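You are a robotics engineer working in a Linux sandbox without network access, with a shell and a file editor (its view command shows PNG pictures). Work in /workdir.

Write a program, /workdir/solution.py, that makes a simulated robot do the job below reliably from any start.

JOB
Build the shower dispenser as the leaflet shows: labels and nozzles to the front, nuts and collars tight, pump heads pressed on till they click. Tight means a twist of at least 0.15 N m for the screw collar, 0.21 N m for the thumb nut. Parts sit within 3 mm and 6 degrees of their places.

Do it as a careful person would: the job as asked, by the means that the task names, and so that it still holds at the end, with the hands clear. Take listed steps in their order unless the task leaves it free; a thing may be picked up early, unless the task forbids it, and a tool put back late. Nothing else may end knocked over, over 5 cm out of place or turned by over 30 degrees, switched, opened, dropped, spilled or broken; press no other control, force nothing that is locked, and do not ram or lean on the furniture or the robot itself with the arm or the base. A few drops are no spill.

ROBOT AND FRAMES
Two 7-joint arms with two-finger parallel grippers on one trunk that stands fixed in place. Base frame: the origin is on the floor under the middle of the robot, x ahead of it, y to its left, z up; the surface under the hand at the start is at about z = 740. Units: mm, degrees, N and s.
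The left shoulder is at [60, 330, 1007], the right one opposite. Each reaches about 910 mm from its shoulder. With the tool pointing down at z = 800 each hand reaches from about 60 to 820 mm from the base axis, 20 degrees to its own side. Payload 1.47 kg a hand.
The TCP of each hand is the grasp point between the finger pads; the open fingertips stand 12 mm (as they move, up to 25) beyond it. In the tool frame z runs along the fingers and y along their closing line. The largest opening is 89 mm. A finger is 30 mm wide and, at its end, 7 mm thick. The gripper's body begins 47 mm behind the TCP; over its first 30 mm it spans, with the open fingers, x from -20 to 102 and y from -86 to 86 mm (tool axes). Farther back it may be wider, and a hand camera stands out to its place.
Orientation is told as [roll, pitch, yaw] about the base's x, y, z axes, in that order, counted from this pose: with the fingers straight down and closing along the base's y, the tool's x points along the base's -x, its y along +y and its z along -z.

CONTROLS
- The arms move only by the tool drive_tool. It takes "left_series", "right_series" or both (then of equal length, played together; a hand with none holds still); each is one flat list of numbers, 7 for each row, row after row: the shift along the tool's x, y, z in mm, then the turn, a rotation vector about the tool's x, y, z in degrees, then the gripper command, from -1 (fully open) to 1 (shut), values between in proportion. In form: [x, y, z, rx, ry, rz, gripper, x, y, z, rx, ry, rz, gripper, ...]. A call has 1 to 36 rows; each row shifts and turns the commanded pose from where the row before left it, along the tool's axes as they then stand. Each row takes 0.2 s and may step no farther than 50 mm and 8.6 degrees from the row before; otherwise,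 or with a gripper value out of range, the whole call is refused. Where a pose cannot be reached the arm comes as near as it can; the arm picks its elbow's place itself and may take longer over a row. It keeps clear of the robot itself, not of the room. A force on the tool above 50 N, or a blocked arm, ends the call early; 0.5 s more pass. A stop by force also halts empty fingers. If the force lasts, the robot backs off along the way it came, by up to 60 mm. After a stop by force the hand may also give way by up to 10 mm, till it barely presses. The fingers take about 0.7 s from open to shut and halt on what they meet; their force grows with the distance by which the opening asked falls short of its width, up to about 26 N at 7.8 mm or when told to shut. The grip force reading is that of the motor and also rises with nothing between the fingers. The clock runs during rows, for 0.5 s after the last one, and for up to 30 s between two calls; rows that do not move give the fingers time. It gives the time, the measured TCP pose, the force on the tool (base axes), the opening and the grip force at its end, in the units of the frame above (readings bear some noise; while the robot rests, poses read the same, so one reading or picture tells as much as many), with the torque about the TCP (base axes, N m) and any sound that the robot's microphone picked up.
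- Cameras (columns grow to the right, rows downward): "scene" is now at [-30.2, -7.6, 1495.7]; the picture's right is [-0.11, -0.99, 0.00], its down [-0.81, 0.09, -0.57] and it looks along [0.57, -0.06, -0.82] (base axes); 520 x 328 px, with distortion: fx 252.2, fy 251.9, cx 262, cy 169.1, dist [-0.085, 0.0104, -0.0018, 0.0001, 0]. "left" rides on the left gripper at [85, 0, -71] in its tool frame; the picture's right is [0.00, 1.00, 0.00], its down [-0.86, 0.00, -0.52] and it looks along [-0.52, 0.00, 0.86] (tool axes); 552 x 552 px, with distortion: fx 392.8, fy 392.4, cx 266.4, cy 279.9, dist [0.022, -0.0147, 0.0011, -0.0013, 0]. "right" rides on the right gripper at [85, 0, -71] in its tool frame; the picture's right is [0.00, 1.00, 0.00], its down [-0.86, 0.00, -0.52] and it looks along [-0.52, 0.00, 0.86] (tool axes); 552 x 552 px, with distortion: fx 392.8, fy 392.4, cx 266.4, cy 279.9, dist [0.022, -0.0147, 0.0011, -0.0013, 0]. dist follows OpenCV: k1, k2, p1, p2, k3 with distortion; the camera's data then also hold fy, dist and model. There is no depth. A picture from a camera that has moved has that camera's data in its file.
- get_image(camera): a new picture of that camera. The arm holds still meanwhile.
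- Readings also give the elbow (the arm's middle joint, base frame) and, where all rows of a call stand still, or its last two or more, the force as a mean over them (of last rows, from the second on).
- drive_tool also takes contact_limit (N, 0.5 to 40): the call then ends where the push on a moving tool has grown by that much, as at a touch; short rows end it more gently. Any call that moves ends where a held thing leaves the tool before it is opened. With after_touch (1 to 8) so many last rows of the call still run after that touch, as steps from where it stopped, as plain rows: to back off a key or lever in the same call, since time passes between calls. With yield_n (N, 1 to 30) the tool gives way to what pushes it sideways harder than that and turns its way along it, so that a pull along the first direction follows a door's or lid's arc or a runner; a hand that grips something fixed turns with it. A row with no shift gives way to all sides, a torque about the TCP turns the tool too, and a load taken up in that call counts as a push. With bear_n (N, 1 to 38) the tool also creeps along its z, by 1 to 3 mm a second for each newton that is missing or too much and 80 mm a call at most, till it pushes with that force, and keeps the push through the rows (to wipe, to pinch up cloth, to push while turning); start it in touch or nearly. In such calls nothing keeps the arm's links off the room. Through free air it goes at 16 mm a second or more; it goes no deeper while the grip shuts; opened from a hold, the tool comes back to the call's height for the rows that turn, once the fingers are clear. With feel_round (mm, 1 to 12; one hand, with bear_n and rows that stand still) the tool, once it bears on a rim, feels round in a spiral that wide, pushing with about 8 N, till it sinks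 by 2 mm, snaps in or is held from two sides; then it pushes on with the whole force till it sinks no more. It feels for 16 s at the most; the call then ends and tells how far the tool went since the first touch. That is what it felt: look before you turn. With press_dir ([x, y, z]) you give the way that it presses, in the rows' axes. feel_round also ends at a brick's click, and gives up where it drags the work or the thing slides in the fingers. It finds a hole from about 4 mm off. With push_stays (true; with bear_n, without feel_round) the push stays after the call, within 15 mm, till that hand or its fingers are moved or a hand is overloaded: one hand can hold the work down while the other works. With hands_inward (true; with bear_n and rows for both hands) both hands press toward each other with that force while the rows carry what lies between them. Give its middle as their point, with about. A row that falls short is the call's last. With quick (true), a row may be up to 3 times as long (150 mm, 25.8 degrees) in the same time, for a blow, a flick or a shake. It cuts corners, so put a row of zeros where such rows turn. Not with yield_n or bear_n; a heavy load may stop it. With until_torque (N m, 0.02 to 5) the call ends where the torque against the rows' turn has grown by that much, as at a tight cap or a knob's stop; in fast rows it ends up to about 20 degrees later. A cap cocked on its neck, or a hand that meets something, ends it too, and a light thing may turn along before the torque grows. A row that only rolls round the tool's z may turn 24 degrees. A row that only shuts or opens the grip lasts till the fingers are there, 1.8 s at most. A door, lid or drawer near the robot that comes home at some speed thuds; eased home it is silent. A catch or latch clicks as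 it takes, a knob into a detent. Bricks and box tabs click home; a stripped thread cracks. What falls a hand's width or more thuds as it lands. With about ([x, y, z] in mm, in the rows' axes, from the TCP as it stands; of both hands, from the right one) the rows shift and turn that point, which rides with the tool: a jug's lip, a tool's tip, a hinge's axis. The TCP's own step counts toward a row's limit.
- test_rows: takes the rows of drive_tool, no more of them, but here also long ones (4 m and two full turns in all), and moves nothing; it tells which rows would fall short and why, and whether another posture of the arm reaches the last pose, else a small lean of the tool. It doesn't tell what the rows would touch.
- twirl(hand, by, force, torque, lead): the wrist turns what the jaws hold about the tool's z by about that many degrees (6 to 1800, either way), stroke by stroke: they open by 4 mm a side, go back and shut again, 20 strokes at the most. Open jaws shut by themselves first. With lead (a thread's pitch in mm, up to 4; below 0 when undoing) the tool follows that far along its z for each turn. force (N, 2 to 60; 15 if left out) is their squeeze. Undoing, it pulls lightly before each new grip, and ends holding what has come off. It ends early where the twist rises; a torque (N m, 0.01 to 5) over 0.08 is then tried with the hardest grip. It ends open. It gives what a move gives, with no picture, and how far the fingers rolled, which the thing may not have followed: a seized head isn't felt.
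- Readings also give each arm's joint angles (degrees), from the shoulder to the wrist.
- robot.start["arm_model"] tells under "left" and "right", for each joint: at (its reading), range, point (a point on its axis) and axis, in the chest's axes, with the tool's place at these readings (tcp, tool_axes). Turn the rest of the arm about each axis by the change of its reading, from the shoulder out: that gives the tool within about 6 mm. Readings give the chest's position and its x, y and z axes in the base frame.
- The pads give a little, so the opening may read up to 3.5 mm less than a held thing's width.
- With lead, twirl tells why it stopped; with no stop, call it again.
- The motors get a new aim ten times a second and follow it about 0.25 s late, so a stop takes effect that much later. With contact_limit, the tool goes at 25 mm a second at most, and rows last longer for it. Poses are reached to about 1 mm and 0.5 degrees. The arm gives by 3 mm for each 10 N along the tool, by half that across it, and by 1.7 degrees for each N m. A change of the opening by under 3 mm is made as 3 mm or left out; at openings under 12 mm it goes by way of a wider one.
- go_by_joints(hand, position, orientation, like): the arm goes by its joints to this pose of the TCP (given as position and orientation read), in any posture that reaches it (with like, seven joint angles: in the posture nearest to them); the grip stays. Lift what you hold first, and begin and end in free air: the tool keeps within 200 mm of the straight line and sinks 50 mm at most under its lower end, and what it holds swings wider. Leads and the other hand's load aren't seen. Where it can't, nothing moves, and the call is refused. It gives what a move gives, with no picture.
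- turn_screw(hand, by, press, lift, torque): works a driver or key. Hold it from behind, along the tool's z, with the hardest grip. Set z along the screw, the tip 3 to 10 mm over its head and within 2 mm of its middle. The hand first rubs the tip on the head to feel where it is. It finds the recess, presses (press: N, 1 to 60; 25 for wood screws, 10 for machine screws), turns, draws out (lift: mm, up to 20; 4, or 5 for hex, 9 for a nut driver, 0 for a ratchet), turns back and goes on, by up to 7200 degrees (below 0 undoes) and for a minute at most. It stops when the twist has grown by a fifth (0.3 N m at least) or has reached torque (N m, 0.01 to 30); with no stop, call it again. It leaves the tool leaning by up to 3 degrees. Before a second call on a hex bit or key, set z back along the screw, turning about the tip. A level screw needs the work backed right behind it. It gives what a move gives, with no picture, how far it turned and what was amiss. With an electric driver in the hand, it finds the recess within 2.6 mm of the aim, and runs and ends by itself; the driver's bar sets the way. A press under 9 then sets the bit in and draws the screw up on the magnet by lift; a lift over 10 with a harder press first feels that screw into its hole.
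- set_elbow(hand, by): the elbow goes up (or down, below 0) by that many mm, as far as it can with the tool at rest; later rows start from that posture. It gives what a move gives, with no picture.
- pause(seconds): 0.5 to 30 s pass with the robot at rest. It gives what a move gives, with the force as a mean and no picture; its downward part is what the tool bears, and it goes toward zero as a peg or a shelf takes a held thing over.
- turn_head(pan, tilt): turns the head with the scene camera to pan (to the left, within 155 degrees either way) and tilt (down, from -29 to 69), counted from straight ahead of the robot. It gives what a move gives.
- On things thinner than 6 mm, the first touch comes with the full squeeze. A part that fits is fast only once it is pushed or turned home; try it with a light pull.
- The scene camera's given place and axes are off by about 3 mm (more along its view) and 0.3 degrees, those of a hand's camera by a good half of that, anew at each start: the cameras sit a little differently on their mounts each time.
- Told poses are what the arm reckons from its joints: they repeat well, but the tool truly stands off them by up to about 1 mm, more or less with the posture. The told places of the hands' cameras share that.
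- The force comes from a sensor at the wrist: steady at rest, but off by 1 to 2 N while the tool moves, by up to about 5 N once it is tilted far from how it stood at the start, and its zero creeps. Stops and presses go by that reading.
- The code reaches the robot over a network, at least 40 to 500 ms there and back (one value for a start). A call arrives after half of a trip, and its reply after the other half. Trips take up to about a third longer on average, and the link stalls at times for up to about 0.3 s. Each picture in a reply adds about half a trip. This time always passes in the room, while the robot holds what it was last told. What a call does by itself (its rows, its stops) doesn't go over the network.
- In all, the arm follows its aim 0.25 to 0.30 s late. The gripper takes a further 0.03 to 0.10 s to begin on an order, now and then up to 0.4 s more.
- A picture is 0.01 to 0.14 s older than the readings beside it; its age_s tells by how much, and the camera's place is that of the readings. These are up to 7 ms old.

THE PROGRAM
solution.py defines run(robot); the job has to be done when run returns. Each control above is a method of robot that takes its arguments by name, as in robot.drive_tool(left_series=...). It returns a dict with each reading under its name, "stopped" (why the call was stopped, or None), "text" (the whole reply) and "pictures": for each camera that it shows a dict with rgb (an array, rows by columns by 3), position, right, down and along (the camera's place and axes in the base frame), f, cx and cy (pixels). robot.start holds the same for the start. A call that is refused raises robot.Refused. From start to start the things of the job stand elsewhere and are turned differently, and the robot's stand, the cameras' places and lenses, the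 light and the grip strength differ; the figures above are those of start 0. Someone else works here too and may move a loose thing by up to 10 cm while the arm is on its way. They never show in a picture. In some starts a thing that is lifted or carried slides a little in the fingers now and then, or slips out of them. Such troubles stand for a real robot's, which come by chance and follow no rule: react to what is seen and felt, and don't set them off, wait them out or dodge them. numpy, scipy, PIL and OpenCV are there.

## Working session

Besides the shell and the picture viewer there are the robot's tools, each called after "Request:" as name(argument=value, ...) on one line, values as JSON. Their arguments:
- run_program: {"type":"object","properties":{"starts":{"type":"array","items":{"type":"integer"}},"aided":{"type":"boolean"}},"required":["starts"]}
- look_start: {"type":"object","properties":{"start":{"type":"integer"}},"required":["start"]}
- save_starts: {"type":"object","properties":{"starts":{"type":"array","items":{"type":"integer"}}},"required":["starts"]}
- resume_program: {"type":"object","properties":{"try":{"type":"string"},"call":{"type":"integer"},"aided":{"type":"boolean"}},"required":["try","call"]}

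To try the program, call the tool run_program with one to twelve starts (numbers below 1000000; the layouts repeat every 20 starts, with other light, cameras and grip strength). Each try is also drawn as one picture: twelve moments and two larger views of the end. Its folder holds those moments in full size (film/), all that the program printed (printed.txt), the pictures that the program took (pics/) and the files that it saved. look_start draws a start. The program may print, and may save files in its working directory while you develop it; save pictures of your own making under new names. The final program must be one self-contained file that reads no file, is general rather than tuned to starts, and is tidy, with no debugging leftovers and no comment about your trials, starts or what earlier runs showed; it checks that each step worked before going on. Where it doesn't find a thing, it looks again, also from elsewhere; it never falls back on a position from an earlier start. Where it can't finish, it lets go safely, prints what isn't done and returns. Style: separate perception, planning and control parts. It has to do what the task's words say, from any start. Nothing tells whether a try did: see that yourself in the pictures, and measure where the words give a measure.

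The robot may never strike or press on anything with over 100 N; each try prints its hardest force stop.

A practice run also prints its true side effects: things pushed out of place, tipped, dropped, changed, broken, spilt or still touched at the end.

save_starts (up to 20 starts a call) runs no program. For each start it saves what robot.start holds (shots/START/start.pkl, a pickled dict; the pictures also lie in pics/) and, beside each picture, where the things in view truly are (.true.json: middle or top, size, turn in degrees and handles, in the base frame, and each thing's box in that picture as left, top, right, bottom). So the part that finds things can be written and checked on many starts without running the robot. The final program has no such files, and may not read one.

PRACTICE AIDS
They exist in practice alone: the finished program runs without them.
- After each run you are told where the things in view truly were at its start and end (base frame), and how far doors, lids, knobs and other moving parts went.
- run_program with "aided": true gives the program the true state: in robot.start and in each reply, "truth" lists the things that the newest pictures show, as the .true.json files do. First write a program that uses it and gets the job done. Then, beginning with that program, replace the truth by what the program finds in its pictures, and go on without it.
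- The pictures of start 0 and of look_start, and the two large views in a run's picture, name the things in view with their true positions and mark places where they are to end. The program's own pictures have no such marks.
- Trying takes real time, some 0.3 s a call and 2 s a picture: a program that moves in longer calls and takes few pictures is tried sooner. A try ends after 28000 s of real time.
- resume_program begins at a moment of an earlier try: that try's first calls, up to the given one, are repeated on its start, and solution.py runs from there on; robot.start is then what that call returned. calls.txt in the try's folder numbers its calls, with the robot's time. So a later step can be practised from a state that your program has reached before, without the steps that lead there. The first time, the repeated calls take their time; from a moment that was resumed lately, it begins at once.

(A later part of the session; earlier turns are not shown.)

```bash
cd /workdir; cat src/b_models.py
```

```text
# ======================================================================================
# Models of the hand and of the things
# ======================================================================================

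CAMERA_MOUNT = np.array([[0, -0.856357, -0.516384, 85], [1, 0, 0, 0], [0, -0.516384, 0.856357, -71], [0, 0, 0, 1]])
WIDEST = 88.9


def tip_reach(opening):
    """How far the fingertips stand beyond the TCP: they swing on links."""
    return np.sqrt(55 ** 2 - (35.465 - (WIDEST - opening) / 2) ** 2) - 30.14


@functools.lru_cache(maxsize=None)
def finger_hulls(opening):
    """The pads and links of both fingers, in the tool's frame."""
    tip, y = tip_reach(opening), opening / 2
    knuckle_y = np.interp(opening, (0, 26, 44, 89), (53, 66, 73, 88))
    knuckle_z = -np.interp(opening, (0, 26, 44, 89), (37, 43, 48, 67))
    link = [(y + 1, tip - 38), (y + 15, tip - 32), (y + 20, tip - 40), (knuckle_y, knuckle_z),
            (knuckle_y - 8, knuckle_z - 14), (8, -50), (40, -80)]
    hulls = []
    for side in (1, -1):
        hulls += [box((-15, 15), (side * y, side * (y + 7)), (tip - 11, tip)),
                  box((-15, 15), (side * y, side * (y + 15)), (tip - 40, tip - 10.5)),
                  Hull([(x, side * ly, lz) for x in (-11, 11) for ly, lz in link])]
    return hulls


BODY_HULLS = [Hull([(x, y, z) for y in (-54, 54) for x, z in
                    ((-22, -46), (32, -46), (-38, -90), (38, -90), (-42, -160), (42, -160))]),
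              box((-58, -30), (-18, 18), (-120, -80)),
              box((70, 113), (-18, 18), (-100, -62)),
              box((30, 113), (-14, 14), (-165, -95)),
              box((-50, 50), (-50, 50), (-300, -160))]


def finger_edges():
    """The outline of the fully open fingers, as the hand's camera sees it."""
    y, tip = WIDEST / 2, 10.9
    rows = np.vstack([line((-14.6, y, -15), (-14.6, y, 7), (-1, 0, 0), 1, 1),
                      line((-10, y, tip), (10, y, tip), (0, 0, 1), 1, 1),
                      line((15, y + 3, tip), (15, y + 6, tip), (0, 0, 1), 1, 0.5),
                      line((15.42, y + 7.34, 0), (15.42, y + 7.34, 8), (0, 1, 0), 1, 1),
                      line((15.42, y + 8.19, -17), (15.42, y + 8.19, -7), (0, 1, 0), 1, 1)])
    return np.vstack([rows, rows * [1, -1, 1, 1, -1, 1, 1, -1, 1, 1]])


# A thing's frame has its origin under its middle, z up and -x to its front, as it stands in the
# dispenser. The base's frame has its origin on the table under the middle pocket.

@dataclass(eq=False)
class Grasp:
    hold: np.ndarray    # the tool's pose in the thing's frame
    width: float
    cost: float         # how much worse it is than the best way to hold the thing
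    firm: bool = True   # whether it will do for fitting the thing, and not just for moving it


@dataclass(eq=False)
class Rest:
    """A way for a thing to rest on something level."""
    heights: tuple          # where level cuts show it best
    turns: float            # the range of headings that look different from afar
    turn: tuple = (0, 0)    # how it is tipped: about its x, then about the level y
    slack: float = 0.0      # let go leaning by this much, it still ends so; zero if it is never put so
    above: float = 0.0      # how far above the surface it lies
    pose: np.ndarray = None


@dataclass
class Label:
    """Print on a thing's front."""
    printed: np.ndarray     # points on it
    bare: np.ndarray        # points beside it
    axis: tuple             # quarter turns about this axis leave the thing's shape about the same
    contrast: float         # at least this much of the thing's colour is missing on the print


@dataclass(eq=False)
class Kind:
    name: str
    solids: list
    rests: list                                  # the handiest first
    marks: list = field(default_factory=list)    # (edge rows, normal) of the holes in its faces
    grasps: list = field(default_factory=list)
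    period: float = 360.0                        # it fits just as well after this turn
    label: Label = None
    swings: bool = False                         # it is held by thin edges, and turns easily between the pads

    def __post_init__(self):
        self.skin = np.vstack([solid.skin for solid in self.solids])
        self.corners = np.vstack([solid.corners for solid in self.solids])
        self.flesh = np.vstack([solid.skin - solid.normals * min(3, (solid.high - solid.low).min() / 2)
                                for solid in self.solids])[::2]
        self.tone = self.solids[0].tone
        self.centre = (self.skin.min(0) + self.skin.max(0)) / 2
        self.radius = norm(self.skin - self.centre, axis=1).max()
        self.grasps = sorted(filter(self.allows, self.grasps), key=lambda grasp: grasp.cost)
        self.alike = [frame(turn=(0, 0, yaw)) for yaw in np.arange(0, 360, self.period)]
        for rest in self.rests:
            tipped = frame(turn=(0, rest.turn[1], 0)) @ frame(turn=(rest.turn[0], 0, 0)) @ frame(-self.centre)
            rest.pose = raised(tipped, rest.above - apply(tipped, self.corners)[:, 2].min())

    def allows(self, grasp):
        """Whether the hand touches the thing with both of its pads, and with nothing else."""
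        points = apply(inv(grasp.hold), self.skin)
        between = points[(np.abs(points[:, 0]) < 14.5) & (points[:, 2] < tip_reach(grasp.width) - 0.5), 1]
        if not len(between) or min(between.max(), -between.min()) < grasp.width / 2 - 1:
            return False
        return all(hull.distance(points).min() > 0 for hull in finger_hulls(round(grasp.width + 1.5)) + BODY_HULLS)


@dataclass(eq=False)
class Thing:
    kind: Kind
    pose: np.ndarray
    front_known: bool = False

    @property
    def centre(self):
        return apply(self.pose, self.kind.centre)

    @property
    def foot(self):
        return apply(self.pose, self.kind.corners)[:, 2].min()

    @property
    def lean(self):
        return np.degrees(np.arccos(np.clip(self.pose[2, 2], -1, 1)))


UP, DOWN = (0, 0, 1), (0, 0, -1)
ROUND = 15.0
COLOURS = {"orange": 68.0, "green": 0.0, "blue": -68.0}    # each product's y on the base
POSTS = (122.0, -122.0)


def both_ways(*values):
    return sorted({sign * value for value in values for sign in (1, -1)})


TILTS = both_ways(0, 15, 30, 45, 55)
FALLEN = {"tilts": both_ways(70, 90, 110, 125, 135, 147, 160) + [180], "shifts": both_ways(0, 5, 9, 12), "firm": False}


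def grasps(width, contact, depths, yaws=(0,), tilts=TILTS, shifts=(0, -5, 5, -9, 9), cost=0.0, firm=True):
    """Grasps with the pads on a point: tilted about it, shifted along their width, reaching a depth past it."""
    found = []
    for depth, yaw, tilt, shift in itertools.product(depths, yaws, tilts, shifts):
        hold = tool_frame(contact, 0, tilt, yaw) @ frame((shift, 0, depth - tip_reach(width)))
        total = cost + min(abs(tilt), 55) / 8 + abs(shift) / 3 + (max(depths) - depth) / 1.5
        found.append(Grasp(hold, width, total, firm))
    return found


def base_kind():
    solids = [block((-66.3, 42), (-144, 144), (0, 22), "dark", 5, step=5),
              block((37.5, 41), (-133.5, 133.5), (22, 68), "other", step=5)]
    edges = []
    for y in POSTS:
        solids += [cylinder(7, 22, 106.5, "other", at=frame((0, y, 0)), step=3),
                   cylinder(3, 106.5, 126, "other", at=frame((0, y, 0)))]
        edges.append(ring(3.9, (-49.5, np.sign(y) * 129, 22.8), -1, 12))
    for y in COLOURS.values():
        edges += [line((-50.5, y - 20, 22), (-50.5, y + 20, 22), (-1, 0, 0), 1, 3),
                  line((-45.5, y - 20, 21.3), (-45.5, y + 20, 21.3), (1, 0, 0), 1, 3)]
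        for side in (-1, 1):
            edges += [line((-49.5, y + side * 21.75, 22), (-46.5, y + side * 21.75, 22), (0, side, 0), 1, 1),
                      line((-18, y + side * 23.8, 21.5), (18, y + side * 23.8, 21.5), (0, side, 0), 1, 4)]
    return Kind("base", solids, [Rest((12,), 50)], [(np.vstack(edges), UP)])


def leaflet_kind():
    board = block((0, 3), (-210, 210), (0, 302), "paper", at=frame((0, 0, 1.5), (0, 30, 0)), step=8)
    foot = block((-3, 188), (-210, 210), (0, 2), "other", step=14)
    return Kind("leaflet", [board, foot], [Rest((1,), 70)])


def bottle_kind(colour):
    body = Solid((23, 23), 4, [(1, 0), (0, 1), (0, 96.5), (3.5, 100)], colour, step=3)
    neck = cylinder(12, 100, 122, colour, (0, 0.7), step=2)
    rests = [Rest((5, 94), 90, slack=8), Rest((23, 40), 360, (0, 90), 5)]
    label = Label(grid([-23], np.linspace(-13, 13, 7), np.linspace(53, 83, 7)),
                  grid([-23], np.linspace(-16, 16, 7), (30, 36, 42, 92, 94)), UP, 0.8)
    holds = (grasps(46, (0, 0, 86), (10,), (0, 90, 180, 270), shifts=(0, -7, 7))
             + grasps(46, (0, 0, 52), (8,), (0, 90, 180, 270), (90, -90), (0, -25, 25), firm=False))
    return Kind(colour + " bottle", [body, neck], rests, [(ring(6.6, (0, 0, 122), 1), UP)], holds, label=label)


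def bar_kind():
    holes = [ring(13.5, (0, y, 5), 0, 28) for y in COLOURS.values()] + [ring(3.8, (0, y, 5), 0, 12) for y in POSTS]
    holds = (grasps(40, (0, 0, 2.5), (6.5, 1.6), (90,), (0,), (0,))
             + grasps(40, (0, 0, 2.5), (1.6,), (90,), both_ways(10), both_ways(9), 6))
    return Kind("locking bar", [block((-20, 20), (-137, 137), (0, 5), "pale", 5, step=4)],
                [Rest((14,), 180, above=11.8), Rest((3,), 180, slack=1)], [(np.vstack(holes), UP)], holds, 180)


def nut_kind():
    solids = [cylinder(13.8, 4, 14, "brass", (0.3, 0.3)), cylinder(7, 0, 4, "brass", creases=(0,))]
    rests = [Rest((10,), 0, slack=25), Rest((14,), 180, (0, 90), 8), Rest((6,), 0, (0, 180), 5)]
    marks = [(ring(3.3, (0, 0, 14), 1, 12), UP), (ring(3.3, (0, 0, 0), 1, 12), DOWN)]
    holds = grasps(27.4, (0, 0, 9), (4.5, 3)) + grasps(27.4, (0, 0, 8), (6, 4, 2), **FALLEN)
    return Kind("thumb nut", solids, rests, marks, holds, ROUND)


def insert_kind():
    solids = [cylinder(11.5, 93.5, 95, "pale"), cylinder(7, 95, 108.5, "pale", (0, 1.2)),
              cylinder(4, 108.5, 128, "pale", (0, 0.7), creases=(2,)), cylinder(6, 62, 93.5, "pale"),
              cylinder(2.5, 0, 62, "pale")]
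    holds = grasps(8, (0, 0, 120), (8.5, 6, 4)) + grasps(12, (0, 0, 75), (5,), tilts=both_ways(70, 90, 110), firm=False)
    return Kind("pump insert", solids, [Rest((6, 12), 360, (0, 84.5), 6)], [], holds, ROUND)


def collar_kind():
    rests = [Rest((12,), 0, slack=25), Rest((16,), 180, (0, 90), 12), Rest((12,), 0, (0, 180), 5)]
    marks = [(ring(7.6, (0, 0, 16)), UP), (ring(12.7, (0, 0, 0)), DOWN)]
    holds = grasps(32.5, (0, 0, 9), (5,)) + grasps(32.5, (0, 0, 7), (6, 4), **FALLEN)
    return Kind("screw collar", [cylinder(16.3, 0, 16, "dark", (0.3, 0.7))], rests, marks, holds, ROUND)


def head_kind():
    nozzle = frame((0, 0, 13.4), (0, -90, 0))
    spout = nozzle @ frame((0, 0, 26), (0, -28, 0))
    solids = [cylinder(11, 0, 18.5, "chrome", (0, 2), creases=(1, 2)),
              cylinder(3.3, 11, 27, "chrome", at=nozzle), cylinder(3.1, 0, 7, "chrome", at=spout)]
    rests = [Rest((13, 18), 360, slack=33), *(Rest((9, 19), 360, (side, -14), 10) for side in (90, -90)),
             Rest((19,), 360, (0, 90), 18), Rest((8, 18), 360, (180, 0), 5)]
    holds = (grasps(22, (0, 0, 9.5), (6, 4), (0, 180))
             + grasps(22, (0, 0, 9.5), (6, 4), (-15, 15, 165, 195), TILTS[1:-1], cost=1.5)
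             + grasps(22, (0, 0, 7), (6, 3), (0, 180), **FALLEN)
             + grasps(6.6, (-27, 0, 12), (4,), (0, 180), [*TILTS[1:-1], 180], (0, -4, 4), 9, False)
             + grasps(44.6, (-11.3, 0, 12.8), (4.4,), (90, 270), both_ways(0, 20, 40, 180), both_ways(0, 5, 9), 10, False))
    for side in (1, -1):
        holds += grasps(43.7, (-12.25, -side * 3.75, 12.5), (3.2, 2.3), (90 - side * 14, 270 - side * 14),
                        both_ways(60, 75, 90, 105, 120), both_ways(0, 6, 11.5, 12.6), 4, False)
    return Kind("pump head", solids, rests, [(ring(4.2, (0, 0, 0), 1, 12), DOWN)], holds)


def tag_kind(colour):
    plate = Solid((1.8, 21), 1, [(0.5, 0), (0, 0.5), (0, 39.7), (0.15, 39.9)], colour, creases=(2, 3), step=2)
    across = np.linspace(-15, 15, 21)
    label = Label(grid([-2], across, (26, 27, 28, 29)), grid([-2], across, (20, 21, 34, 35)), (1, 0, 0), 0.25)
    holds = (grasps(42, (0, 0, 34), (7, 4), (0,), (-40, -32, -25, 35, 45, 55), (0, -5, 5))
             + grasps(42, (-0.9, 0, 38), (0,), (0,), (75, 67, 58), (-15,), 2)
             + grasps(42, (-0.9, 0, 20), (0,), (0,), (90,), both_ways(0, 12, 24), 8, False)
             + grasps(42, (0, 0, 20), (4,), (0,), (30, 50, 70, 110), both_ways(0, 8, 16), 8, False))
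    for quarter, width in enumerate((42, 40, 42, 40)):
        about_middle = frame((0, 0, 20), (90 * quarter, 0, 0))
        moving = grasps(width, (0, 0, 14), (7,), (0,), both_ways(20, 45, 65), (0,), 9, False)
        for height in (17, 5, -8):
            moving += grasps(width, (-0.9, 0, height), (0,), (0,), (70, 58, 45), (-15,), 9, False)
        holds += [replace(grasp, hold=about_middle @ grasp.hold) for grasp in moving]
    rests = [Rest((2,), 90, (0, 90), 40), Rest((8, 33), 180)]
    return Kind(colour + " tag", [plate], rests, [], holds, 180, label, swings=True)


BASE, LEAFLET, BAR = base_kind(), leaflet_kind(), bar_kind()
NUT, INSERT, COLLAR, HEAD = nut_kind(), insert_kind(), collar_kind(), head_kind()
BOTTLES = {colour: bottle_kind(colour) for colour in COLOURS}
TAGS = {colour: tag_kind(colour) for colour in COLOURS}
STAND = Kind("stand of the inserts", [block((-27, 27), (-79, 79), (0, 104), "wood", 2, step=5)],
             [Rest((5, 98), 180)])
RACK = Kind("rack of the tags", [block((-18, 18), (-87, 87), (0, 19), "wood", 2, step=4)], [Rest((10,), 180)])
BAR_REST = Kind("rest of the bar", [block((-25, 25), (y - 5, y + 5), (0, 11.5), "wood", step=3) for y in (-96.5, 96.5)]
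                + [block((-6, 6), (-91, 91), (0, 3), "wood", step=3)], [])
HOLDERS = {INSERT: (STAND, 11.5), **{tag: (RACK, 5.0) for tag in TAGS.values()}}    # with the height in them
HOLDER_PLACES = (-55.0, 0.0, 55.0)
STOCK = {**dict.fromkeys([BASE, LEAFLET, STAND, RACK, *BOTTLES.values()], 1), INSERT: 3,
         **dict.fromkeys([*TAGS.values(), BAR], 1), NUT: 2, COLLAR: 3, HEAD: 3}             # the large things first


@dataclass(eq=False)
class Step:
    """One part's place in the dispenser."""
    name: str
    kind: Kind
    seat: tuple             # in the base's frame
    entry: float            # this far above its seat, the part first meets what it goes on
    loose: float = 0.0      # this far above its seat, it is let go, screwed or pressed
    on: "Step" = None       # the part that it is centred on, if not the base
    lead: float = 0.0       # the pitch of its thread
    torque: float = 0.0
    clicks: bool = False
    slack: float = 4.0      # it has gone in if it is less than this above where it is let go
    part: Thing = None      # the part, once it is in place


def leaflet_steps():
    """The steps of the leaflet, in their order."""
    bottles = [Step(f"{c} bottle", BOTTLES[c], (0, y, 6), 16) for c, y in COLOURS.items()]
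    bar = Step("locking bar", BAR, (0, 0, 106.5), 21.5, 6)
    nuts = [Step(f"{side} thumb nut", NUT, (0, y, 111.5), 14.5, 6.3, lead=1.0, torque=0.3)
            for side, y in zip(SIDE, POSTS)]
    inserts = [Step(f"insert of the {b.name}", INSERT, (0, b.seat[1], 34.5), 93.5, on=b) for b in bottles]
    collars = [Step(f"collar of the {b.name}", COLLAR, (0, b.seat[1], 117), 45.5, 5.8, b, 3.0, 0.22, slack=2.2)
               for b in bottles]
    heads = [Step(f"head of the {b.name}", HEAD, (0, b.seat[1], 154), 8.5, on=insert, clicks=True)
             for b, insert in zip(bottles, inserts)]
    tags = [Step(f"{c} tag", TAGS[c], (-48, y, 6), 16, 5) for c, y in COLOURS.items()]
    return [*bottles, bar, *nuts, *inserts, *collars, *heads, *tags]
```

```bash
cd /workdir; cat src/c_perception.py
```

```text
# ======================================================================================
# Perception
# ======================================================================================

# Each tone's mean and spread of log red/green, log blue/green and log green, relative to the table.
TONES = {"table": ((0.0, -0.01, -0.1), (0.03, 0.04, 0.3)),
         "pale": ((-0.06, 0.13, 0.05), (0.035, 0.05, 0.3)),
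         "dark": ((-0.06, 0.13, -1.0), (0.04, 0.06, 0.35)),
         "wood": ((0.17, -0.25, -0.35), (0.045, 0.08, 0.3)),
         "brass": ((0.18, -0.85, -0.45), (0.06, 0.22, 0.35)),
         "orange": ((0.40, -0.68, -0.55), (0.07, 0.2, 0.35)),
         "green": ((-0.38, -0.21, -0.55), (0.12, 0.08, 0.35)),
         "blue": ((-0.34, 0.47, -0.65), (0.11, 0.12, 0.35))}
FAR_REACHES = (8, 5, 4, 3, 2, 2)        # how many pixels off an edge is looked for, round by round of a fit
CLOSE_REACHES = (16, 10, 6, 4, 3, 2)
GREYS = ("pale", "dark", "chrome", "paper")


class View:
    """One picture, its camera's pose, and what of the robot's own hand is in the way."""

    FINE = 64   # steps of the smoothed picture for each level of brightness

    def __init__(self, picture, pose=None):
        if pose is None:
            pose = frame(picture["position"])
            axes = np.array([picture["right"], picture["down"], picture["along"]]).T
            pose[:3, :3] = Rotation.from_matrix(axes).as_matrix()
        self.pose, self.eye = pose, pose[:3, 3]
        self.focal = np.array([picture["f"], picture.get("fy", picture["f"])])
        self.middle = np.array([picture["cx"], picture["cy"]])
        self.dist = np.array(picture.get("dist", np.zeros(5)), float)
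        self.smooth = cv2.GaussianBlur(np.asarray(picture["rgb"])[..., :3] * np.uint16(self.FINE), (0, 0), 0.7)
        self.tones = {}
        self.call = picture.get("call")  #DEV
        self.open = np.zeros(self.smooth.shape[:2], np.uint8)
        self.open[3:-3, 3:-3] = 1

    def without(self, pose, hulls):
        """The same view, with the pixels left out that show the hulls at that pose."""
        covered = np.zeros_like(self.open)
        for hull in hulls:
            corners = apply(pose, hull.corners)
            corners = corners[(corners - self.eye) @ self.pose[:3, 2] > 5]
            if len(corners) > 2:
                cv2.fillConvexPoly(covered, cv2.convexHull(self.project(corners).astype(np.int32)), 1)
        view = copy.copy(self)
        view.open = self.open & (1 - cv2.dilate(covered, np.ones((5, 5), np.uint8)))
        return view

    def project(self, points):
        local = (np.asarray(points) - self.eye) @ self.pose[:3, :3]
        depth = np.maximum(local[..., 2], 1.0)
        x, y = local[..., 0] / depth, local[..., 1] / depth
        k1, k2, p1, p2, k3 = self.dist
        r2 = np.minimum(x * x + y * y, 2.0)
        gain = 1 + r2 * (k1 + r2 * (k2 + r2 * k3))
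        near = (x * x + y * y < 2.0)
        bent = [x * gain + near * (2 * p1 * x * y + p2 * (r2 + 2 * x * x)),
                y * gain + near * (p1 * (r2 + 2 * y * y) + 2 * p2 * x * y)]
        return np.clip(np.stack(bent, -1) * self.focal + self.middle, -1e4, 1e4)

    @staticmethod
    def sample(image, pixels, how=cv2.INTER_LINEAR):
        """The image at pixels of any shape."""
        flat = pixels.reshape(-1, 2).astype(np.float32)
        padded = np.vstack([flat, np.zeros((256 - len(flat) % 256, 2), np.float32)])
        values = cv2.remap(image, padded.reshape(-1, 256, 2), None, how)
        return values.reshape(-1, *image.shape[2:])[:len(flat)].reshape(*pixels.shape[:-1], *image.shape[2:])

    def colours(self, pixels):
        return self.sample(self.smooth, pixels, cv2.INTER_CUBIC) / self.FINE

    def shows(self, points, others=(), pixels=None, margin=0.8):
        """Which points are in the picture and hidden by none of the other things."""
        pixels = self.project(points) if pixels is None else pixels
        seen = self.sample(self.open, pixels, cv2.INTER_NEAREST) > 0
        index = np.flatnonzero(seen)
        u, v = pixels[index].T
        if not len(index):
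            return seen
        middle = points[index].mean(0)
        spread, way = norm(points[index] - middle, axis=1).max(), middle - self.eye
        for other in others:
            nearest = self.eye + way * np.clip((other.centre - self.eye) @ way / (way @ way), 0, 1)
            if norm(other.centre - nearest) > other.kind.radius + spread:
                continue
            back = inv(other.pose)
            for solid in other.kind.solids:
                outline = self.project(apply(other.pose, solid.corners))
                (left, top), (right, bottom) = outline.min(0) - 10 * margin, outline.max(0) + 10 * margin
                near = index[(u > left) & (u < right) & (v > top) & (v < bottom)]
                if len(near):
                    lifted = points[near] + 3 * unit(self.eye - points[near])
                    seen[near] &= ~solid.hides(apply(back, self.eye), apply(back, lifted), margin)
        return seen

    def classify(self, table):
        """Works out, for each pixel, how likely each tone is. A label counts to the colour round it."""
        logs = np.log((self.smooth / np.float32(self.FINE) + 6) / (np.float32(table) + 6))
        colour = np.dstack([logs[..., 0] - logs[..., 1], logs[..., 2] - logs[..., 1], logs[..., 1]])
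        odds = {}
        for tone, (mean, spread) in TONES.items():
            away = (((colour - np.float32(mean)) / np.float32(spread)) ** 2).sum(2)
            odds[tone] = (1 + away / 8) ** -5.5 / np.float32(np.prod(spread) ** 0.5)
        total = sum(odds.values())
        odds["paper"] = total - odds["table"] - odds["wood"]
        odds["chrome"] = odds["pale"] + odds["dark"] / 2
        self.tones = {tone: np.uint8(np.clip(255 * value / total, 0, 255)) for tone, value in odds.items()}
        for tone in COLOURS:
            bare, around = self.tones[tone], np.zeros_like(self.open)
            for patch in cv2.findContours(np.uint8(bare > 128), cv2.RETR_EXTERNAL, cv2.CHAIN_APPROX_SIMPLE)[0]:
                cv2.fillConvexPoly(around, cv2.convexHull(patch), 1)
            self.tones["bare " + tone], self.tones[tone] = bare, np.maximum(bare, around * self.tones["pale"])


def table_colour(views):
    """The colour of the table in a camera's pictures: most of what they show of it is bare."""
    points = grid(np.arange(330, 700, 8), np.arange(-500, 500, 8), [TABLE])
    return np.median(np.vstack([view.colours(view.project(points[view.shows(points)])) for view in views]), 0)


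def visible_edges(thing, view, others):
    """The edge rows of a thing, in its own frame, that the view should show."""
    eye, solids = apply(inv(thing.pose), view.eye), thing.kind.solids
    groups = [(solid.edges(eye), solid) for solid in solids]
    groups += [(rows[unit(eye - rows[:, :3]) @ normal > 0.25], None) for rows, normal in thing.kind.marks]
    kept = []
    for rows, owner in groups:
        points = rows[:, :3] + (0 if owner else 3) * unit(eye - rows[:, :3])
        for solid in solids:
            if solid is not owner:
                seen = ~solid.hides(eye, points, 0.1)
                rows, points = rows[seen], points[seen]
        kept.append(rows)
    rows = np.vstack(kept)
    return rows[view.shows(apply(thing.pose, rows[:, :3]), others)] if len(rows) else rows


def find_edges(view, rows, reach):
    """Looks across each edge row for the picture's edge. Gives pixels, normals and strengths."""
    pixels = view.project(rows[:, :3])
    along = unit(view.project(rows[:, :3] + 0.2 * rows[:, 3:6]) - pixels)
    across = np.c_[along[:, 1], -along[:, 0]]
    outward = view.project(rows[:, :3] + 0.2 * rows[:, 6:9]) - pixels
    across *= np.where((across * outward).sum(1) < 0, -1, 1)[:, None]
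    steps = np.arange(-reach - 1, reach + 1.01, 0.5)
    path = pixels[:, None] + steps[None, :, None] * across[:, None]
    profile = sum(view.colours(path + k * along[:, None]) for k in (-1, 0, 1)) / 3
    change, steps = profile[:, 2:] - profile[:, :-2], steps[1:-1]
    slope = np.where(rows[:, 9:] == 0, norm(change, axis=2) / 1.7, change.mean(2) * rows[:, 9:])
    is_peak = (slope[:, 1:-1] >= slope[:, :-2]) & (slope[:, 1:-1] > slope[:, 2:])
    merit = np.where(is_peak, slope[:, 1:-1] * np.exp(-0.5 * (steps[1:-1] / reach) ** 2), 0)
    best, each = merit.argmax(1) + 1, np.arange(len(rows))
    before, peak, after = (slope[each, best + k] for k in (-1, 0, 1))
    offset = steps[best] + 0.25 * (before - after) / np.minimum(before - 2 * peak + after, -1e-6)
    found = merit.max(1) > 0.8
    return pixels + np.where(found, offset, 0)[:, None] * across, across, np.where(found, peak, 0)


@dataclass
class Fit:
    pose: np.ndarray
    support: float      # the share of the expected edges that the pictures show
    count: int          # how many edge points were looked for
    middle: np.ndarray  # their mean


def fit_pose(pose, views, edges_in, spread, reaches, pivot=(0, 0, 0), axes=None):
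    """Shifts and turns a pose, within the spread, till its edges lie on those in the pictures.

    edges_in(pose, view) gives the edge rows. The spread is (x, y, z, rx, ry, rz), along the axes given.
    """
    spread = np.array(spread, float)
    free = np.flatnonzero(spread > 0)
    about = frame(apply(pose, pivot))
    about[:3, :3] = np.eye(3) if axes is None else axes[:3, :3]
    local = inv(about) @ pose

    def posed(values):
        change = np.zeros(6)
        change[free] = values
        return about @ frame(change[:3], change[3:]) @ local

    values, prior = np.zeros(len(free)), np.diag(spread[free] ** -2.0)
    for reach in reaches:
        here = posed(values)
        seen = [(view, edges_in(here, view)) for view in views]
        seen = [(view, rows, *find_edges(view, moved_edges(here, rows), reach)) for view, rows in seen if len(rows)]
        if not seen:
            return Fit(here, 0.0, 0, about[:3, 3])

        def misses(trial):
            return np.concatenate([((view.project(apply(trial, rows[:, :3])) - pixels) * across).sum(1)
                                   for view, rows, pixels, across, _ in seen])

        miss, strength = misses(here), np.concatenate([item[4] for item in seen])
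        slopes = np.stack([(misses(posed(values + 0.01 * e)) - miss) / 0.01 for e in np.eye(len(free))], 1)
        step = np.zeros(len(free))
        for share in (0.6, 0.4, 0.3, 0.2, 0.2):
            weight = np.minimum(strength / 5, 1) / (1 + ((miss + slopes @ step) / (reach * share)) ** 2) ** 2
            step = -np.linalg.solve((slopes.T * weight) @ slopes + prior, (slopes.T * weight) @ miss + prior @ values)
        values, miss = values + step, miss + slopes @ step
    middle = apply(posed(values), np.vstack([item[1][:, :3] for item in seen]).mean(0))
    return Fit(posed(values), float(np.mean((np.abs(miss) < 1.0) & (strength > 2))), len(miss), middle)


def weighed(before, fit, view, spread):
    """Weighs a fit against the place known before: a picture tells direction well, and distance poorly."""
    ray, known = unit(fit.middle - view.eye), np.diag(np.square(spread))
    shift = fit.middle - apply(before @ inv(fit.pose), fit.middle)
    taken = known @ np.linalg.solve(known + 0.1 ** 2 * np.eye(3) + 1.5 ** 2 * np.outer(ray, ray), shift)
    return frame(taken - shift) @ fit.pose


def kept_level(before, fit, view):
    """The fitted pose of a thing whose height is known."""
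    pose = weighed(before, fit, view, (20, 20, 0.5))
    return raised(pose, before[2, 3] - pose[2, 3])


def fit_thing(thing, views, others, spread, reaches=(8, 5, 3, 2, 2), axes=None):
    others = [other for other in others if other is not thing]
    views = [view for view in views if view.shows(apply(thing.pose, thing.kind.skin[::11])).any()]
    return fit_pose(thing.pose, views, lambda pose, view: visible_edges(Thing(thing.kind, pose), view, others),
                    spread, reaches, thing.kind.centre, axes)


def fit_closely(thing, views, others, spread, axes=None, around=2.5):
    """Fits a thing to close pictures from several beginnings, as its edges may be taken for each other."""
    turn = np.eye(3) if axes is None else axes[:3, :3]
    fits = [fit_thing(thing, views, others, spread, CLOSE_REACHES, axes)]
    for shift in [np.zeros(3), *np.diag(np.minimum(spread[:3], around)), *-np.diag(np.minimum(spread[:3], around))]:
        if not 0 < norm(shift) <= 1:
            begin = Thing(thing.kind, frame(turn @ shift) @ thing.pose)
            fits.append(fit_thing(begin, views, others, spread, (6, 4, 3, 2, 2), axes))
    best = max(fits, key=lambda fit: fit.support).pose
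    for yaw in both_ways(4, 8) if spread[5] > 1 else []:
        begin = Thing(thing.kind, best @ frame(turn=yaw * turn[:, 2] @ best[:3, :3]))
        fits.append(fit_thing(begin, views, others, spread, (3, 2, 2), axes))
    return max(fits, key=lambda fit: fit.support)


def fit_together(things, views, others, spread):
    """Fits things that are joined as one body, and moves them all."""
    local = [inv(things[0].pose) @ thing.pose for thing in things]

    def edges_in(pose, view):
        posed = [Thing(thing.kind, pose @ place) for thing, place in zip(things, local)]
        return np.vstack([moved_edges(place, visible_edges(one, view, [o for o in posed if o is not one] + others))
                          for one, place in zip(posed, local)])

    fit = fit_pose(things[0].pose, views, edges_in, spread, (7, 4, 3, 2))
    pose = kept_level(things[0].pose, fit, views[-1])
    for thing, place in zip(things, local):
        thing.pose = pose @ place
    return fit


def fit_gripped(thing, grasp, view, tool, others):
    """Where a thing is once the fingers have shut on it, and have drawn it straight between them."""
    planned = thing.pose @ grasp.hold
    middle = planned[:3, 3]
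    turn = np.degrees(np.cross(planned[:3, 1], tool[:3, 1]))
    shift = tool[:3, 1] * ((tool[:3, 3] - middle) @ tool[:3, 1])
    drawn = Thing(thing.kind, frame(middle + shift, turn) @ frame(-middle) @ thing.pose)
    level = frame(turn=(0, 0, heading(tool[:3, 1]) - 90))
    is_round = not thing.kind.solids[0].inner.any() and (thing.kind is HEAD or thing.lean > 10)
    fit = fit_closely(drawn, [view], others, (1, 0.2, 1, 0, 0, 2 * is_round), level)
    trace(f"gripped {fit.support:.2f}", change(drawn.pose, fit.pose)[:3], change(drawn.pose, kept_level(drawn.pose, fit, view), level))  #DEV
    return kept_level(drawn.pose, fit, view)


def fit_held(thing, view, tool, others):
    """Where a held thing is: it may have slid down between the pads, or turned between them."""
    slid = fit_closely(thing, [view], others, (5, 0.3, 5, 0, 0, 0.5), tool, 5)
    turned = fit_closely(thing, [view], others, (5, 0.3, 5, 0.5, 6, 1), tool, 5)
    trace(f"held {slid.support:.2f} {turned.support:.2f} {slid.count}", change(thing.pose, slid.pose), change(thing.pose, weighed(thing.pose, slid, view, (0.3, 0.3, 3)))[:3], change(thing.pose, turned.pose, tool)[3:])  #DEV
< truncated lines 281-336 >
...1, self.CELL), np.arange(y0, y1, self.CELL), indexing="ij")
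        self.points = np.dstack([x, y, np.full_like(x, TABLE + height)])
        flat, self.looks = self.points.reshape(-1, 3), []
        for view in views:
            pixels = view.project(flat)
            beyond = flat + (flat - view.eye) * height / (view.eye[2] - TABLE - height)
            index = np.flatnonzero(view.shows(flat, others, pixels) & view.shows(beyond, backdrops, pixels, 8))
            share = norm(flat[index] - view.eye, axis=1) ** -3.0
            self.looks.append((view, np.int32(index), np.float32(pixels[index]), np.float32(share)))

    def tone(self, tone):
        """The tone's likelihood in each cell, and which cells were seen at all."""
        total, weight = np.zeros((2, self.points[..., 0].size))
        for view, index, pixels, share in self.looks:
            total[index] += share * view.sample(view.tones[tone], pixels) / 255
            weight[index] += share
        shape = self.points.shape[:2]
        return np.float32(total / (weight + 1e-15)).reshape(shape), np.float32(weight > 0).reshape(shape)


def stencils(kind, pose, height):
    """The cells inside a resting thing at a height, and those of a band round it."""
    cells = int((kind.radius + 12) / Slice.CELL)
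    x, y = np.mgrid[-cells:cells + 1, -cells:cells + 1] * Slice.CELL
    points = apply(inv(pose), np.c_[x.ravel(), y.ravel(), np.full(x.size, height)])
    away = np.min([solid.distance(points) for solid in kind.solids], 0).reshape(x.shape)
    return np.float32(away < 0.3), np.float32((away > 4) & (away < 11))


def likely_poses(kind, rest, levels, count, allowed):
    """The best few poses, by tone alone, of a kind that rests in a given way."""
    yaws = np.arange(-rest.turns / 2, rest.turns / 2 + 0.1, min(15.0, 600 / kind.radius))
    scores = np.zeros((len(yaws), *levels[0].points.shape[:2]), np.float32)
    for level, height in zip(levels, rest.heights):
        maps = level.tone(kind.tone)
        for sign, shape in zip((1, -1), stencils(kind, rest.pose, height)):
            for score, yaw in zip(scores, yaws):
                turn = cv2.getRotationMatrix2D((len(shape) // 2,) * 2, float(yaw), 1)
                turned = cv2.warpAffine(shape, turn, shape.shape)
                total, cover = (cv2.filter2D(image, -1, turned, borderType=cv2.BORDER_CONSTANT) for image in maps)
                score += sign * total / np.maximum(cover, 0.7 * turned.sum()) / len(levels)
    places = levels[0].points - (0, 0, rest.heights[0])
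    best, which, poses = scores.max(0) * allowed(places), scores.argmax(0), []
    while len(poses) < count and best.max() > 0.15:
        cell = np.unravel_index(best.argmax(), best.shape)
        poses.append(frame(places[cell], (0, 0, yaws[which[cell]])) @ rest.pose)
        best[norm(places - places[cell], axis=2) < 25] = 0
    return poses


def depths(thing, other, points):
    """How far points of a thing are outside another thing; below zero inside."""
    if norm(thing.centre - other.centre) > thing.kind.radius + other.kind.radius:
        return np.full(1, np.inf)
    points = apply(inv(other.pose) @ thing.pose, points)
    return np.min([solid.distance(points) for solid in other.kind.solids], 0)


def turned_round(thing):
    """Guesses at a thing that looks as if it lay so, but lies end for end."""
    body = thing.kind.solids[0]
    for middle in (thing.centre, apply(thing.pose, (body.low + body.high) / 2)):
        yield Thing(thing.kind, frame(middle, (0, 0, 180)) @ frame(-middle) @ thing.pose)


def propped_up(thing):
    """Guesses at a thing that looks as if it lay so, but is raised at one side."""
    corners = apply(thing.pose, thing.kind.corners)
    for axis, angle in itertools.product(thing.pose[:3, :3].T, both_ways(12, 25, 40, 58)):
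        if abs(axis[2]) < 0.5:
            turn = frame(turn=angle * unit(axis * (1, 1, 0)))
            foot = corners[apply(turn, corners)[:, 2].argmin()]
            yield Thing(thing.kind, frame((*foot[:2], thing.foot)) @ turn @ frame(-foot) @ thing.pose)


def judged(thing, views, others, spread, reaches):
    """Fits a guessed thing to the pictures. Gives its merit, from 0 to 1, and the thing."""
    others = [other for other in others if other is not thing]
    fit = fit_thing(thing, views, others, spread, reaches)
    fitted, support = Thing(thing.kind, fit.pose), fit.support
    if reaches is CLOSE_REACHES and fit.count:
        fits = [fit_thing(fitted, [view], others, (0.3, 0.3, 0.3, 0, 0, 0), (3, 2)) for view in views]
        support = sum(one.support * one.count for one in fits) / max(sum(one.count for one in fits), 1)
    colour = colour_match(fitted, views, others) * (1 - colour_spill(fitted, views, others, 1 - support))
    foot = thing.foot if abs(fitted.foot - thing.foot) < 4 else max(fitted.foot, TABLE)
    return support * colour * min(fit.count / 40, 1), Thing(thing.kind, raised(fit.pose, foot - fitted.foot))


def ranked(guesses, views, others, spread, reaches=FAR_REACHES):
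    """The guessed things, fitted to the pictures, with their merits, the best first."""
    return sorted((judged(guess, views, others, spread, reaches) for guess in guesses), key=lambda entry: -entry[0])


def label_contrast(thing, views, others):
    """How much of the thing's colour is missing where its label should be; None if that is not seen."""
    label, best, contrast = thing.kind.label, 2.5e-4, None
    for view in views:
        way = view.eye - apply(thing.pose, label.printed.mean(0))
        facing = -unit(way) @ thing.pose[:3, 0]
        patches = [apply(thing.pose, points) for points in (label.printed, label.bare)]
        patches = [view.project(points[view.shows(points, others)]) for points in patches]
        worth = facing / norm(way) * len(patches[0]) / len(label.printed)
        if facing > 0.15 and len(patches[0]) >= 15 and len(patches[1]) >= 7 and worth > best:
            tones = [view.sample(view.tones["bare " + thing.kind.tone], pixels).mean() for pixels in patches]
            colours = [view.colours(pixels).mean(0) for pixels in patches]
            inside, outside = (tone * np.ptp(colour) / colour.max() for tone, colour in zip(tones, colours))
            if tones[1] > 130:
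                best, contrast = worth, 1 - inside / outside
    return contrast


def find_label(thing, views, others):
    """Turns a thing's frame to its label, if that can be told. If not, gives the sides to look at."""
    kind, others = thing.kind, [other for other in others if other is not thing]
    facing = max((thing.pose @ alike for alike in kind.alike), key=lambda pose: pose[0, 0] - 2 * pose[2, 0])
    poses = [facing @ frame(kind.centre, np.multiply(kind.label.axis, turn)) @ frame(-kind.centre)
             for turn in (0, 90, 180, 270)]
    sides = [label_contrast(Thing(kind, pose), views, others) for pose in poses]
    trace("label", sides)  #DEV
    unseen = [pose for pose, side in zip(poses, sides) if side is None]
    contrasts = [side or 0.0 for side in sides]
    if max(contrasts) > kind.label.contrast:
        thing.pose, thing.front_known = poses[int(np.argmax(contrasts))], True
    elif len(unseen) == 1:
        thing.pose, thing.front_known = unseen[0], True
    return [] if thing.front_known else [-pose[:3, 0] for pose in unseen or poses]


class World:
    """The things on the table, as the pictures have shown them."""

    AREA = ((120, 1000), (-780, 780))
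    ENOUGH = 0.2                    # the merit from which a thing counts as seen
    SURE = 0.3                      # the same in close pictures
    LEVEL = (6, 6, 0, 0, 0, 8)      # the spread of a guess at a thing that rests on something level

    def __init__(self, views):
        self.things = []
        level = Slice(views, [], 0, self.AREA)
        bare = cv2.morphologyEx(np.uint8(level.tone("table")[0] > 0.75), cv2.MORPH_OPEN, np.ones((15, 15)))
        _, labels, stats, _ = cv2.connectedComponentsWithStats(bare)
        corners = level.points[labels == 1 + stats[1:, cv2.CC_STAT_AREA].argmax()]
        self.table = ConvexHull(corners[:, :2]).equations

    def of(self, kind):
        return [thing for thing in self.things if thing.kind is kind]

    def besides(self, *things):
        return [other for other in self.things if other not in things]

    def forget(self, thing):
        self.things = self.besides(thing)

    def inside_table(self, points):
        """How far the points are within the table's edges."""
        return -(points[..., :2] @ self.table[:, :2].T + self.table[:, 2]).max(-1)

    def is_free(self, places):
        """Which places are on the table or on top of something, and taken by no known thing."""
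        flat = places.reshape(-1, 3)
        free, borne = self.inside_table(flat) > 0, flat[:, 2] < TABLE + 1
        for thing in (thing for thing in self.things if thing.kind is not BAR_REST):
            near = np.flatnonzero(norm((flat - thing.centre)[:, :2], axis=1) < thing.kind.radius + 6)
            for solid, height in itertools.product(thing.kind.solids, (-4, 4, 13)):
                away = solid.distance(apply(inv(thing.pose), flat[near] + (0, 0, height)))
                borne[near] |= (away < 0) & (height < 0)
                free[near] &= (away > 3) | (height < 0)
        return (free & borne).reshape(places.shape[:-1])

    def has_room_for(self, thing):
        """Whether a thing keeps out of the known things, other than those that it may stand in."""
        hollow = (BAR_REST, BASE, HOLDERS.get(thing.kind, [None])[0]) if thing.lean < 15 else (BAR_REST,)
        return all((depths(thing, other, thing.kind.flesh) < 0).sum() <= 3
                   for other in self.things if other.kind not in hollow)

    def is_near(self, thing, distance):
        return any(depths(thing, other, thing.kind.skin).min() < distance for other in self.things)

    def resting(self, kind, rests, count, views, area=AREA, floor=0.0):
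        """Guesses, by tone alone, at things that lie in the open."""
        guesses, backdrops = [], self.of(LEAFLET) if kind.tone in ("pale", "chrome") else []
        for rest in rests:
            levels = [Slice(views, self.things, floor + height, area, backdrops) for height in rest.heights]
            guesses += [Thing(kind, pose) for pose in likely_poses(kind, rest, levels, count, self.is_free)]
        return guesses

    def in_holder(self, kind):
        """Guesses at the things of a kind that stand in their stand or rack."""
        holder_kind, height = HOLDERS.get(kind, (None, 0))
        return [Thing(kind, holder.pose @ frame((0, y, height)), True)
                for holder in self.of(holder_kind) for y in HOLDER_PLACES]

    def lying_anyhow(self, kind, views, around=None):
        """Guesses at a thing in any of its rests, on the table or on a flat top, anywhere or around a point."""
        floors = [(0.0, self.AREA)]
        for other in self.things if kind.grasps else []:
            if other.kind in (BASE, BAR, STAND, RACK) and other.lean < 3:
                top = apply(other.pose, other.kind.solids[0].corners)[:, 2].max()
                floors.append((top - TABLE, other.centre[:2, None] + np.array([-1, 1]) * (other.kind.radius + 40)))
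        if around is not None:
            floors = [(floor, around[:2, None] + np.array([-1, 1]) * (kind.radius + 25)) for floor, area in floors
                      if all(low < value < high for value, (low, high) in zip(around, area))]
        return [guess for floor, area in floors
                for guess in self.resting(kind, kind.rests, 3 if around is None else 1, views, area, floor)]

    def search(self, kind, count, views):
        """Adds the things of a kind that stand as they were laid out, till so many are known."""
        if kind in HOLDERS:
            found = sorted(((colour_match(guess, views, self.things) - 0.1, guess) for guess in self.in_holder(kind)),
                           key=lambda entry: -entry[0])
        else:
            found = ranked(self.resting(kind, kind.rests[:1], 3 * count + 1, views), views, self.things, self.LEVEL)
        for merit, thing in found:
            thing.merit = merit; DEBUG.append(thing)  #DEV
            if merit > self.ENOUGH and len(self.of(kind)) < count and self.has_room_for(thing):
                self.things.append(thing)

    def take_stock(self, views, scene):
        """Finds the things as they were laid out."""
        self.things = []
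        for kind, count in STOCK.items():
            self.search(kind, count, views + [scene] * (kind is LEAFLET))
        for bar in self.of(BAR):
            self.things.append(Thing(BAR_REST, raised(bar.pose, TABLE - bar.pose[2, 3])))

    def still_shows(self, thing, views):
        """Whether the pictures show a thing where it was."""
        if colour_match(thing, views, self.besides(thing)) < 0.3:
            return False
        merit, fitted = judged(thing, views, self.things, (2, 2, 0, 0, 0, 2), (4, 3, 2))
        trace("still", thing.kind.name, merit * 100) if merit < 0.3 else None  #DEV
        return merit > self.ENOUGH / 2 and gap_between(thing.pose, fitted.pose)[0] < 5

    def find_again(self, joined, views):
        """Looks for things that have been moved as one body, by the first of them."""
        first, others = joined[0], self.besides(*joined)
        self.things = others
        guesses = self.resting(first.kind, first.kind.rests, 3, views) + [first]
        self.things = joined + others
        move = ranked(guesses, views, others, self.LEVEL)[0][1].pose @ inv(first.pose)
        for thing in joined:
            thing.pose = move @ thing.pose

    def identify(self, rough, special, views, far_views):
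        """Tells from close pictures how a thing lies, and adds it. Tells whether it is there at all."""
        kind, guesses = rough.kind, [rough, *special]
        dump("identify", self, rough=rough, special=special, views=views, far=far_views)  #DEV
        for guess in self.lying_anyhow(kind, views + far_views, rough.centre):
            guesses += [guess, *turned_round(guess)]
        level = ranked(guesses, views, self.things, (6, 6, 2, 0, 0, 8), CLOSE_REACHES)
        best = [thing for _, thing in level[:3]]
        tipped = [guess for thing in best[:2] for guess in propped_up(thing) if self.is_near(guess, 6)]
        askew = ranked(best + tipped, views, self.things, (5, 5, 5, 8, 8, 8), CLOSE_REACHES)
        found = level + [(merit - (0.07 if self.is_near(thing, 3) else 0.15), thing) for merit, thing in askew]
        trace("identify", kind.name, [(int(m * 100), int(t.lean), int(t.centre[2])) for m, t in level[:4]], [(int(m * 100), int(t.lean), int(t.centre[2])) for m, t in askew[:3]])  #DEV
        merit, thing = max((entry for entry in found if self.has_room_for(entry[1])),
                           key=lambda entry: entry[0], default=(0, None))
        if merit > self.SURE:
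            self.things.append(thing)
        return merit > self.SURE
```

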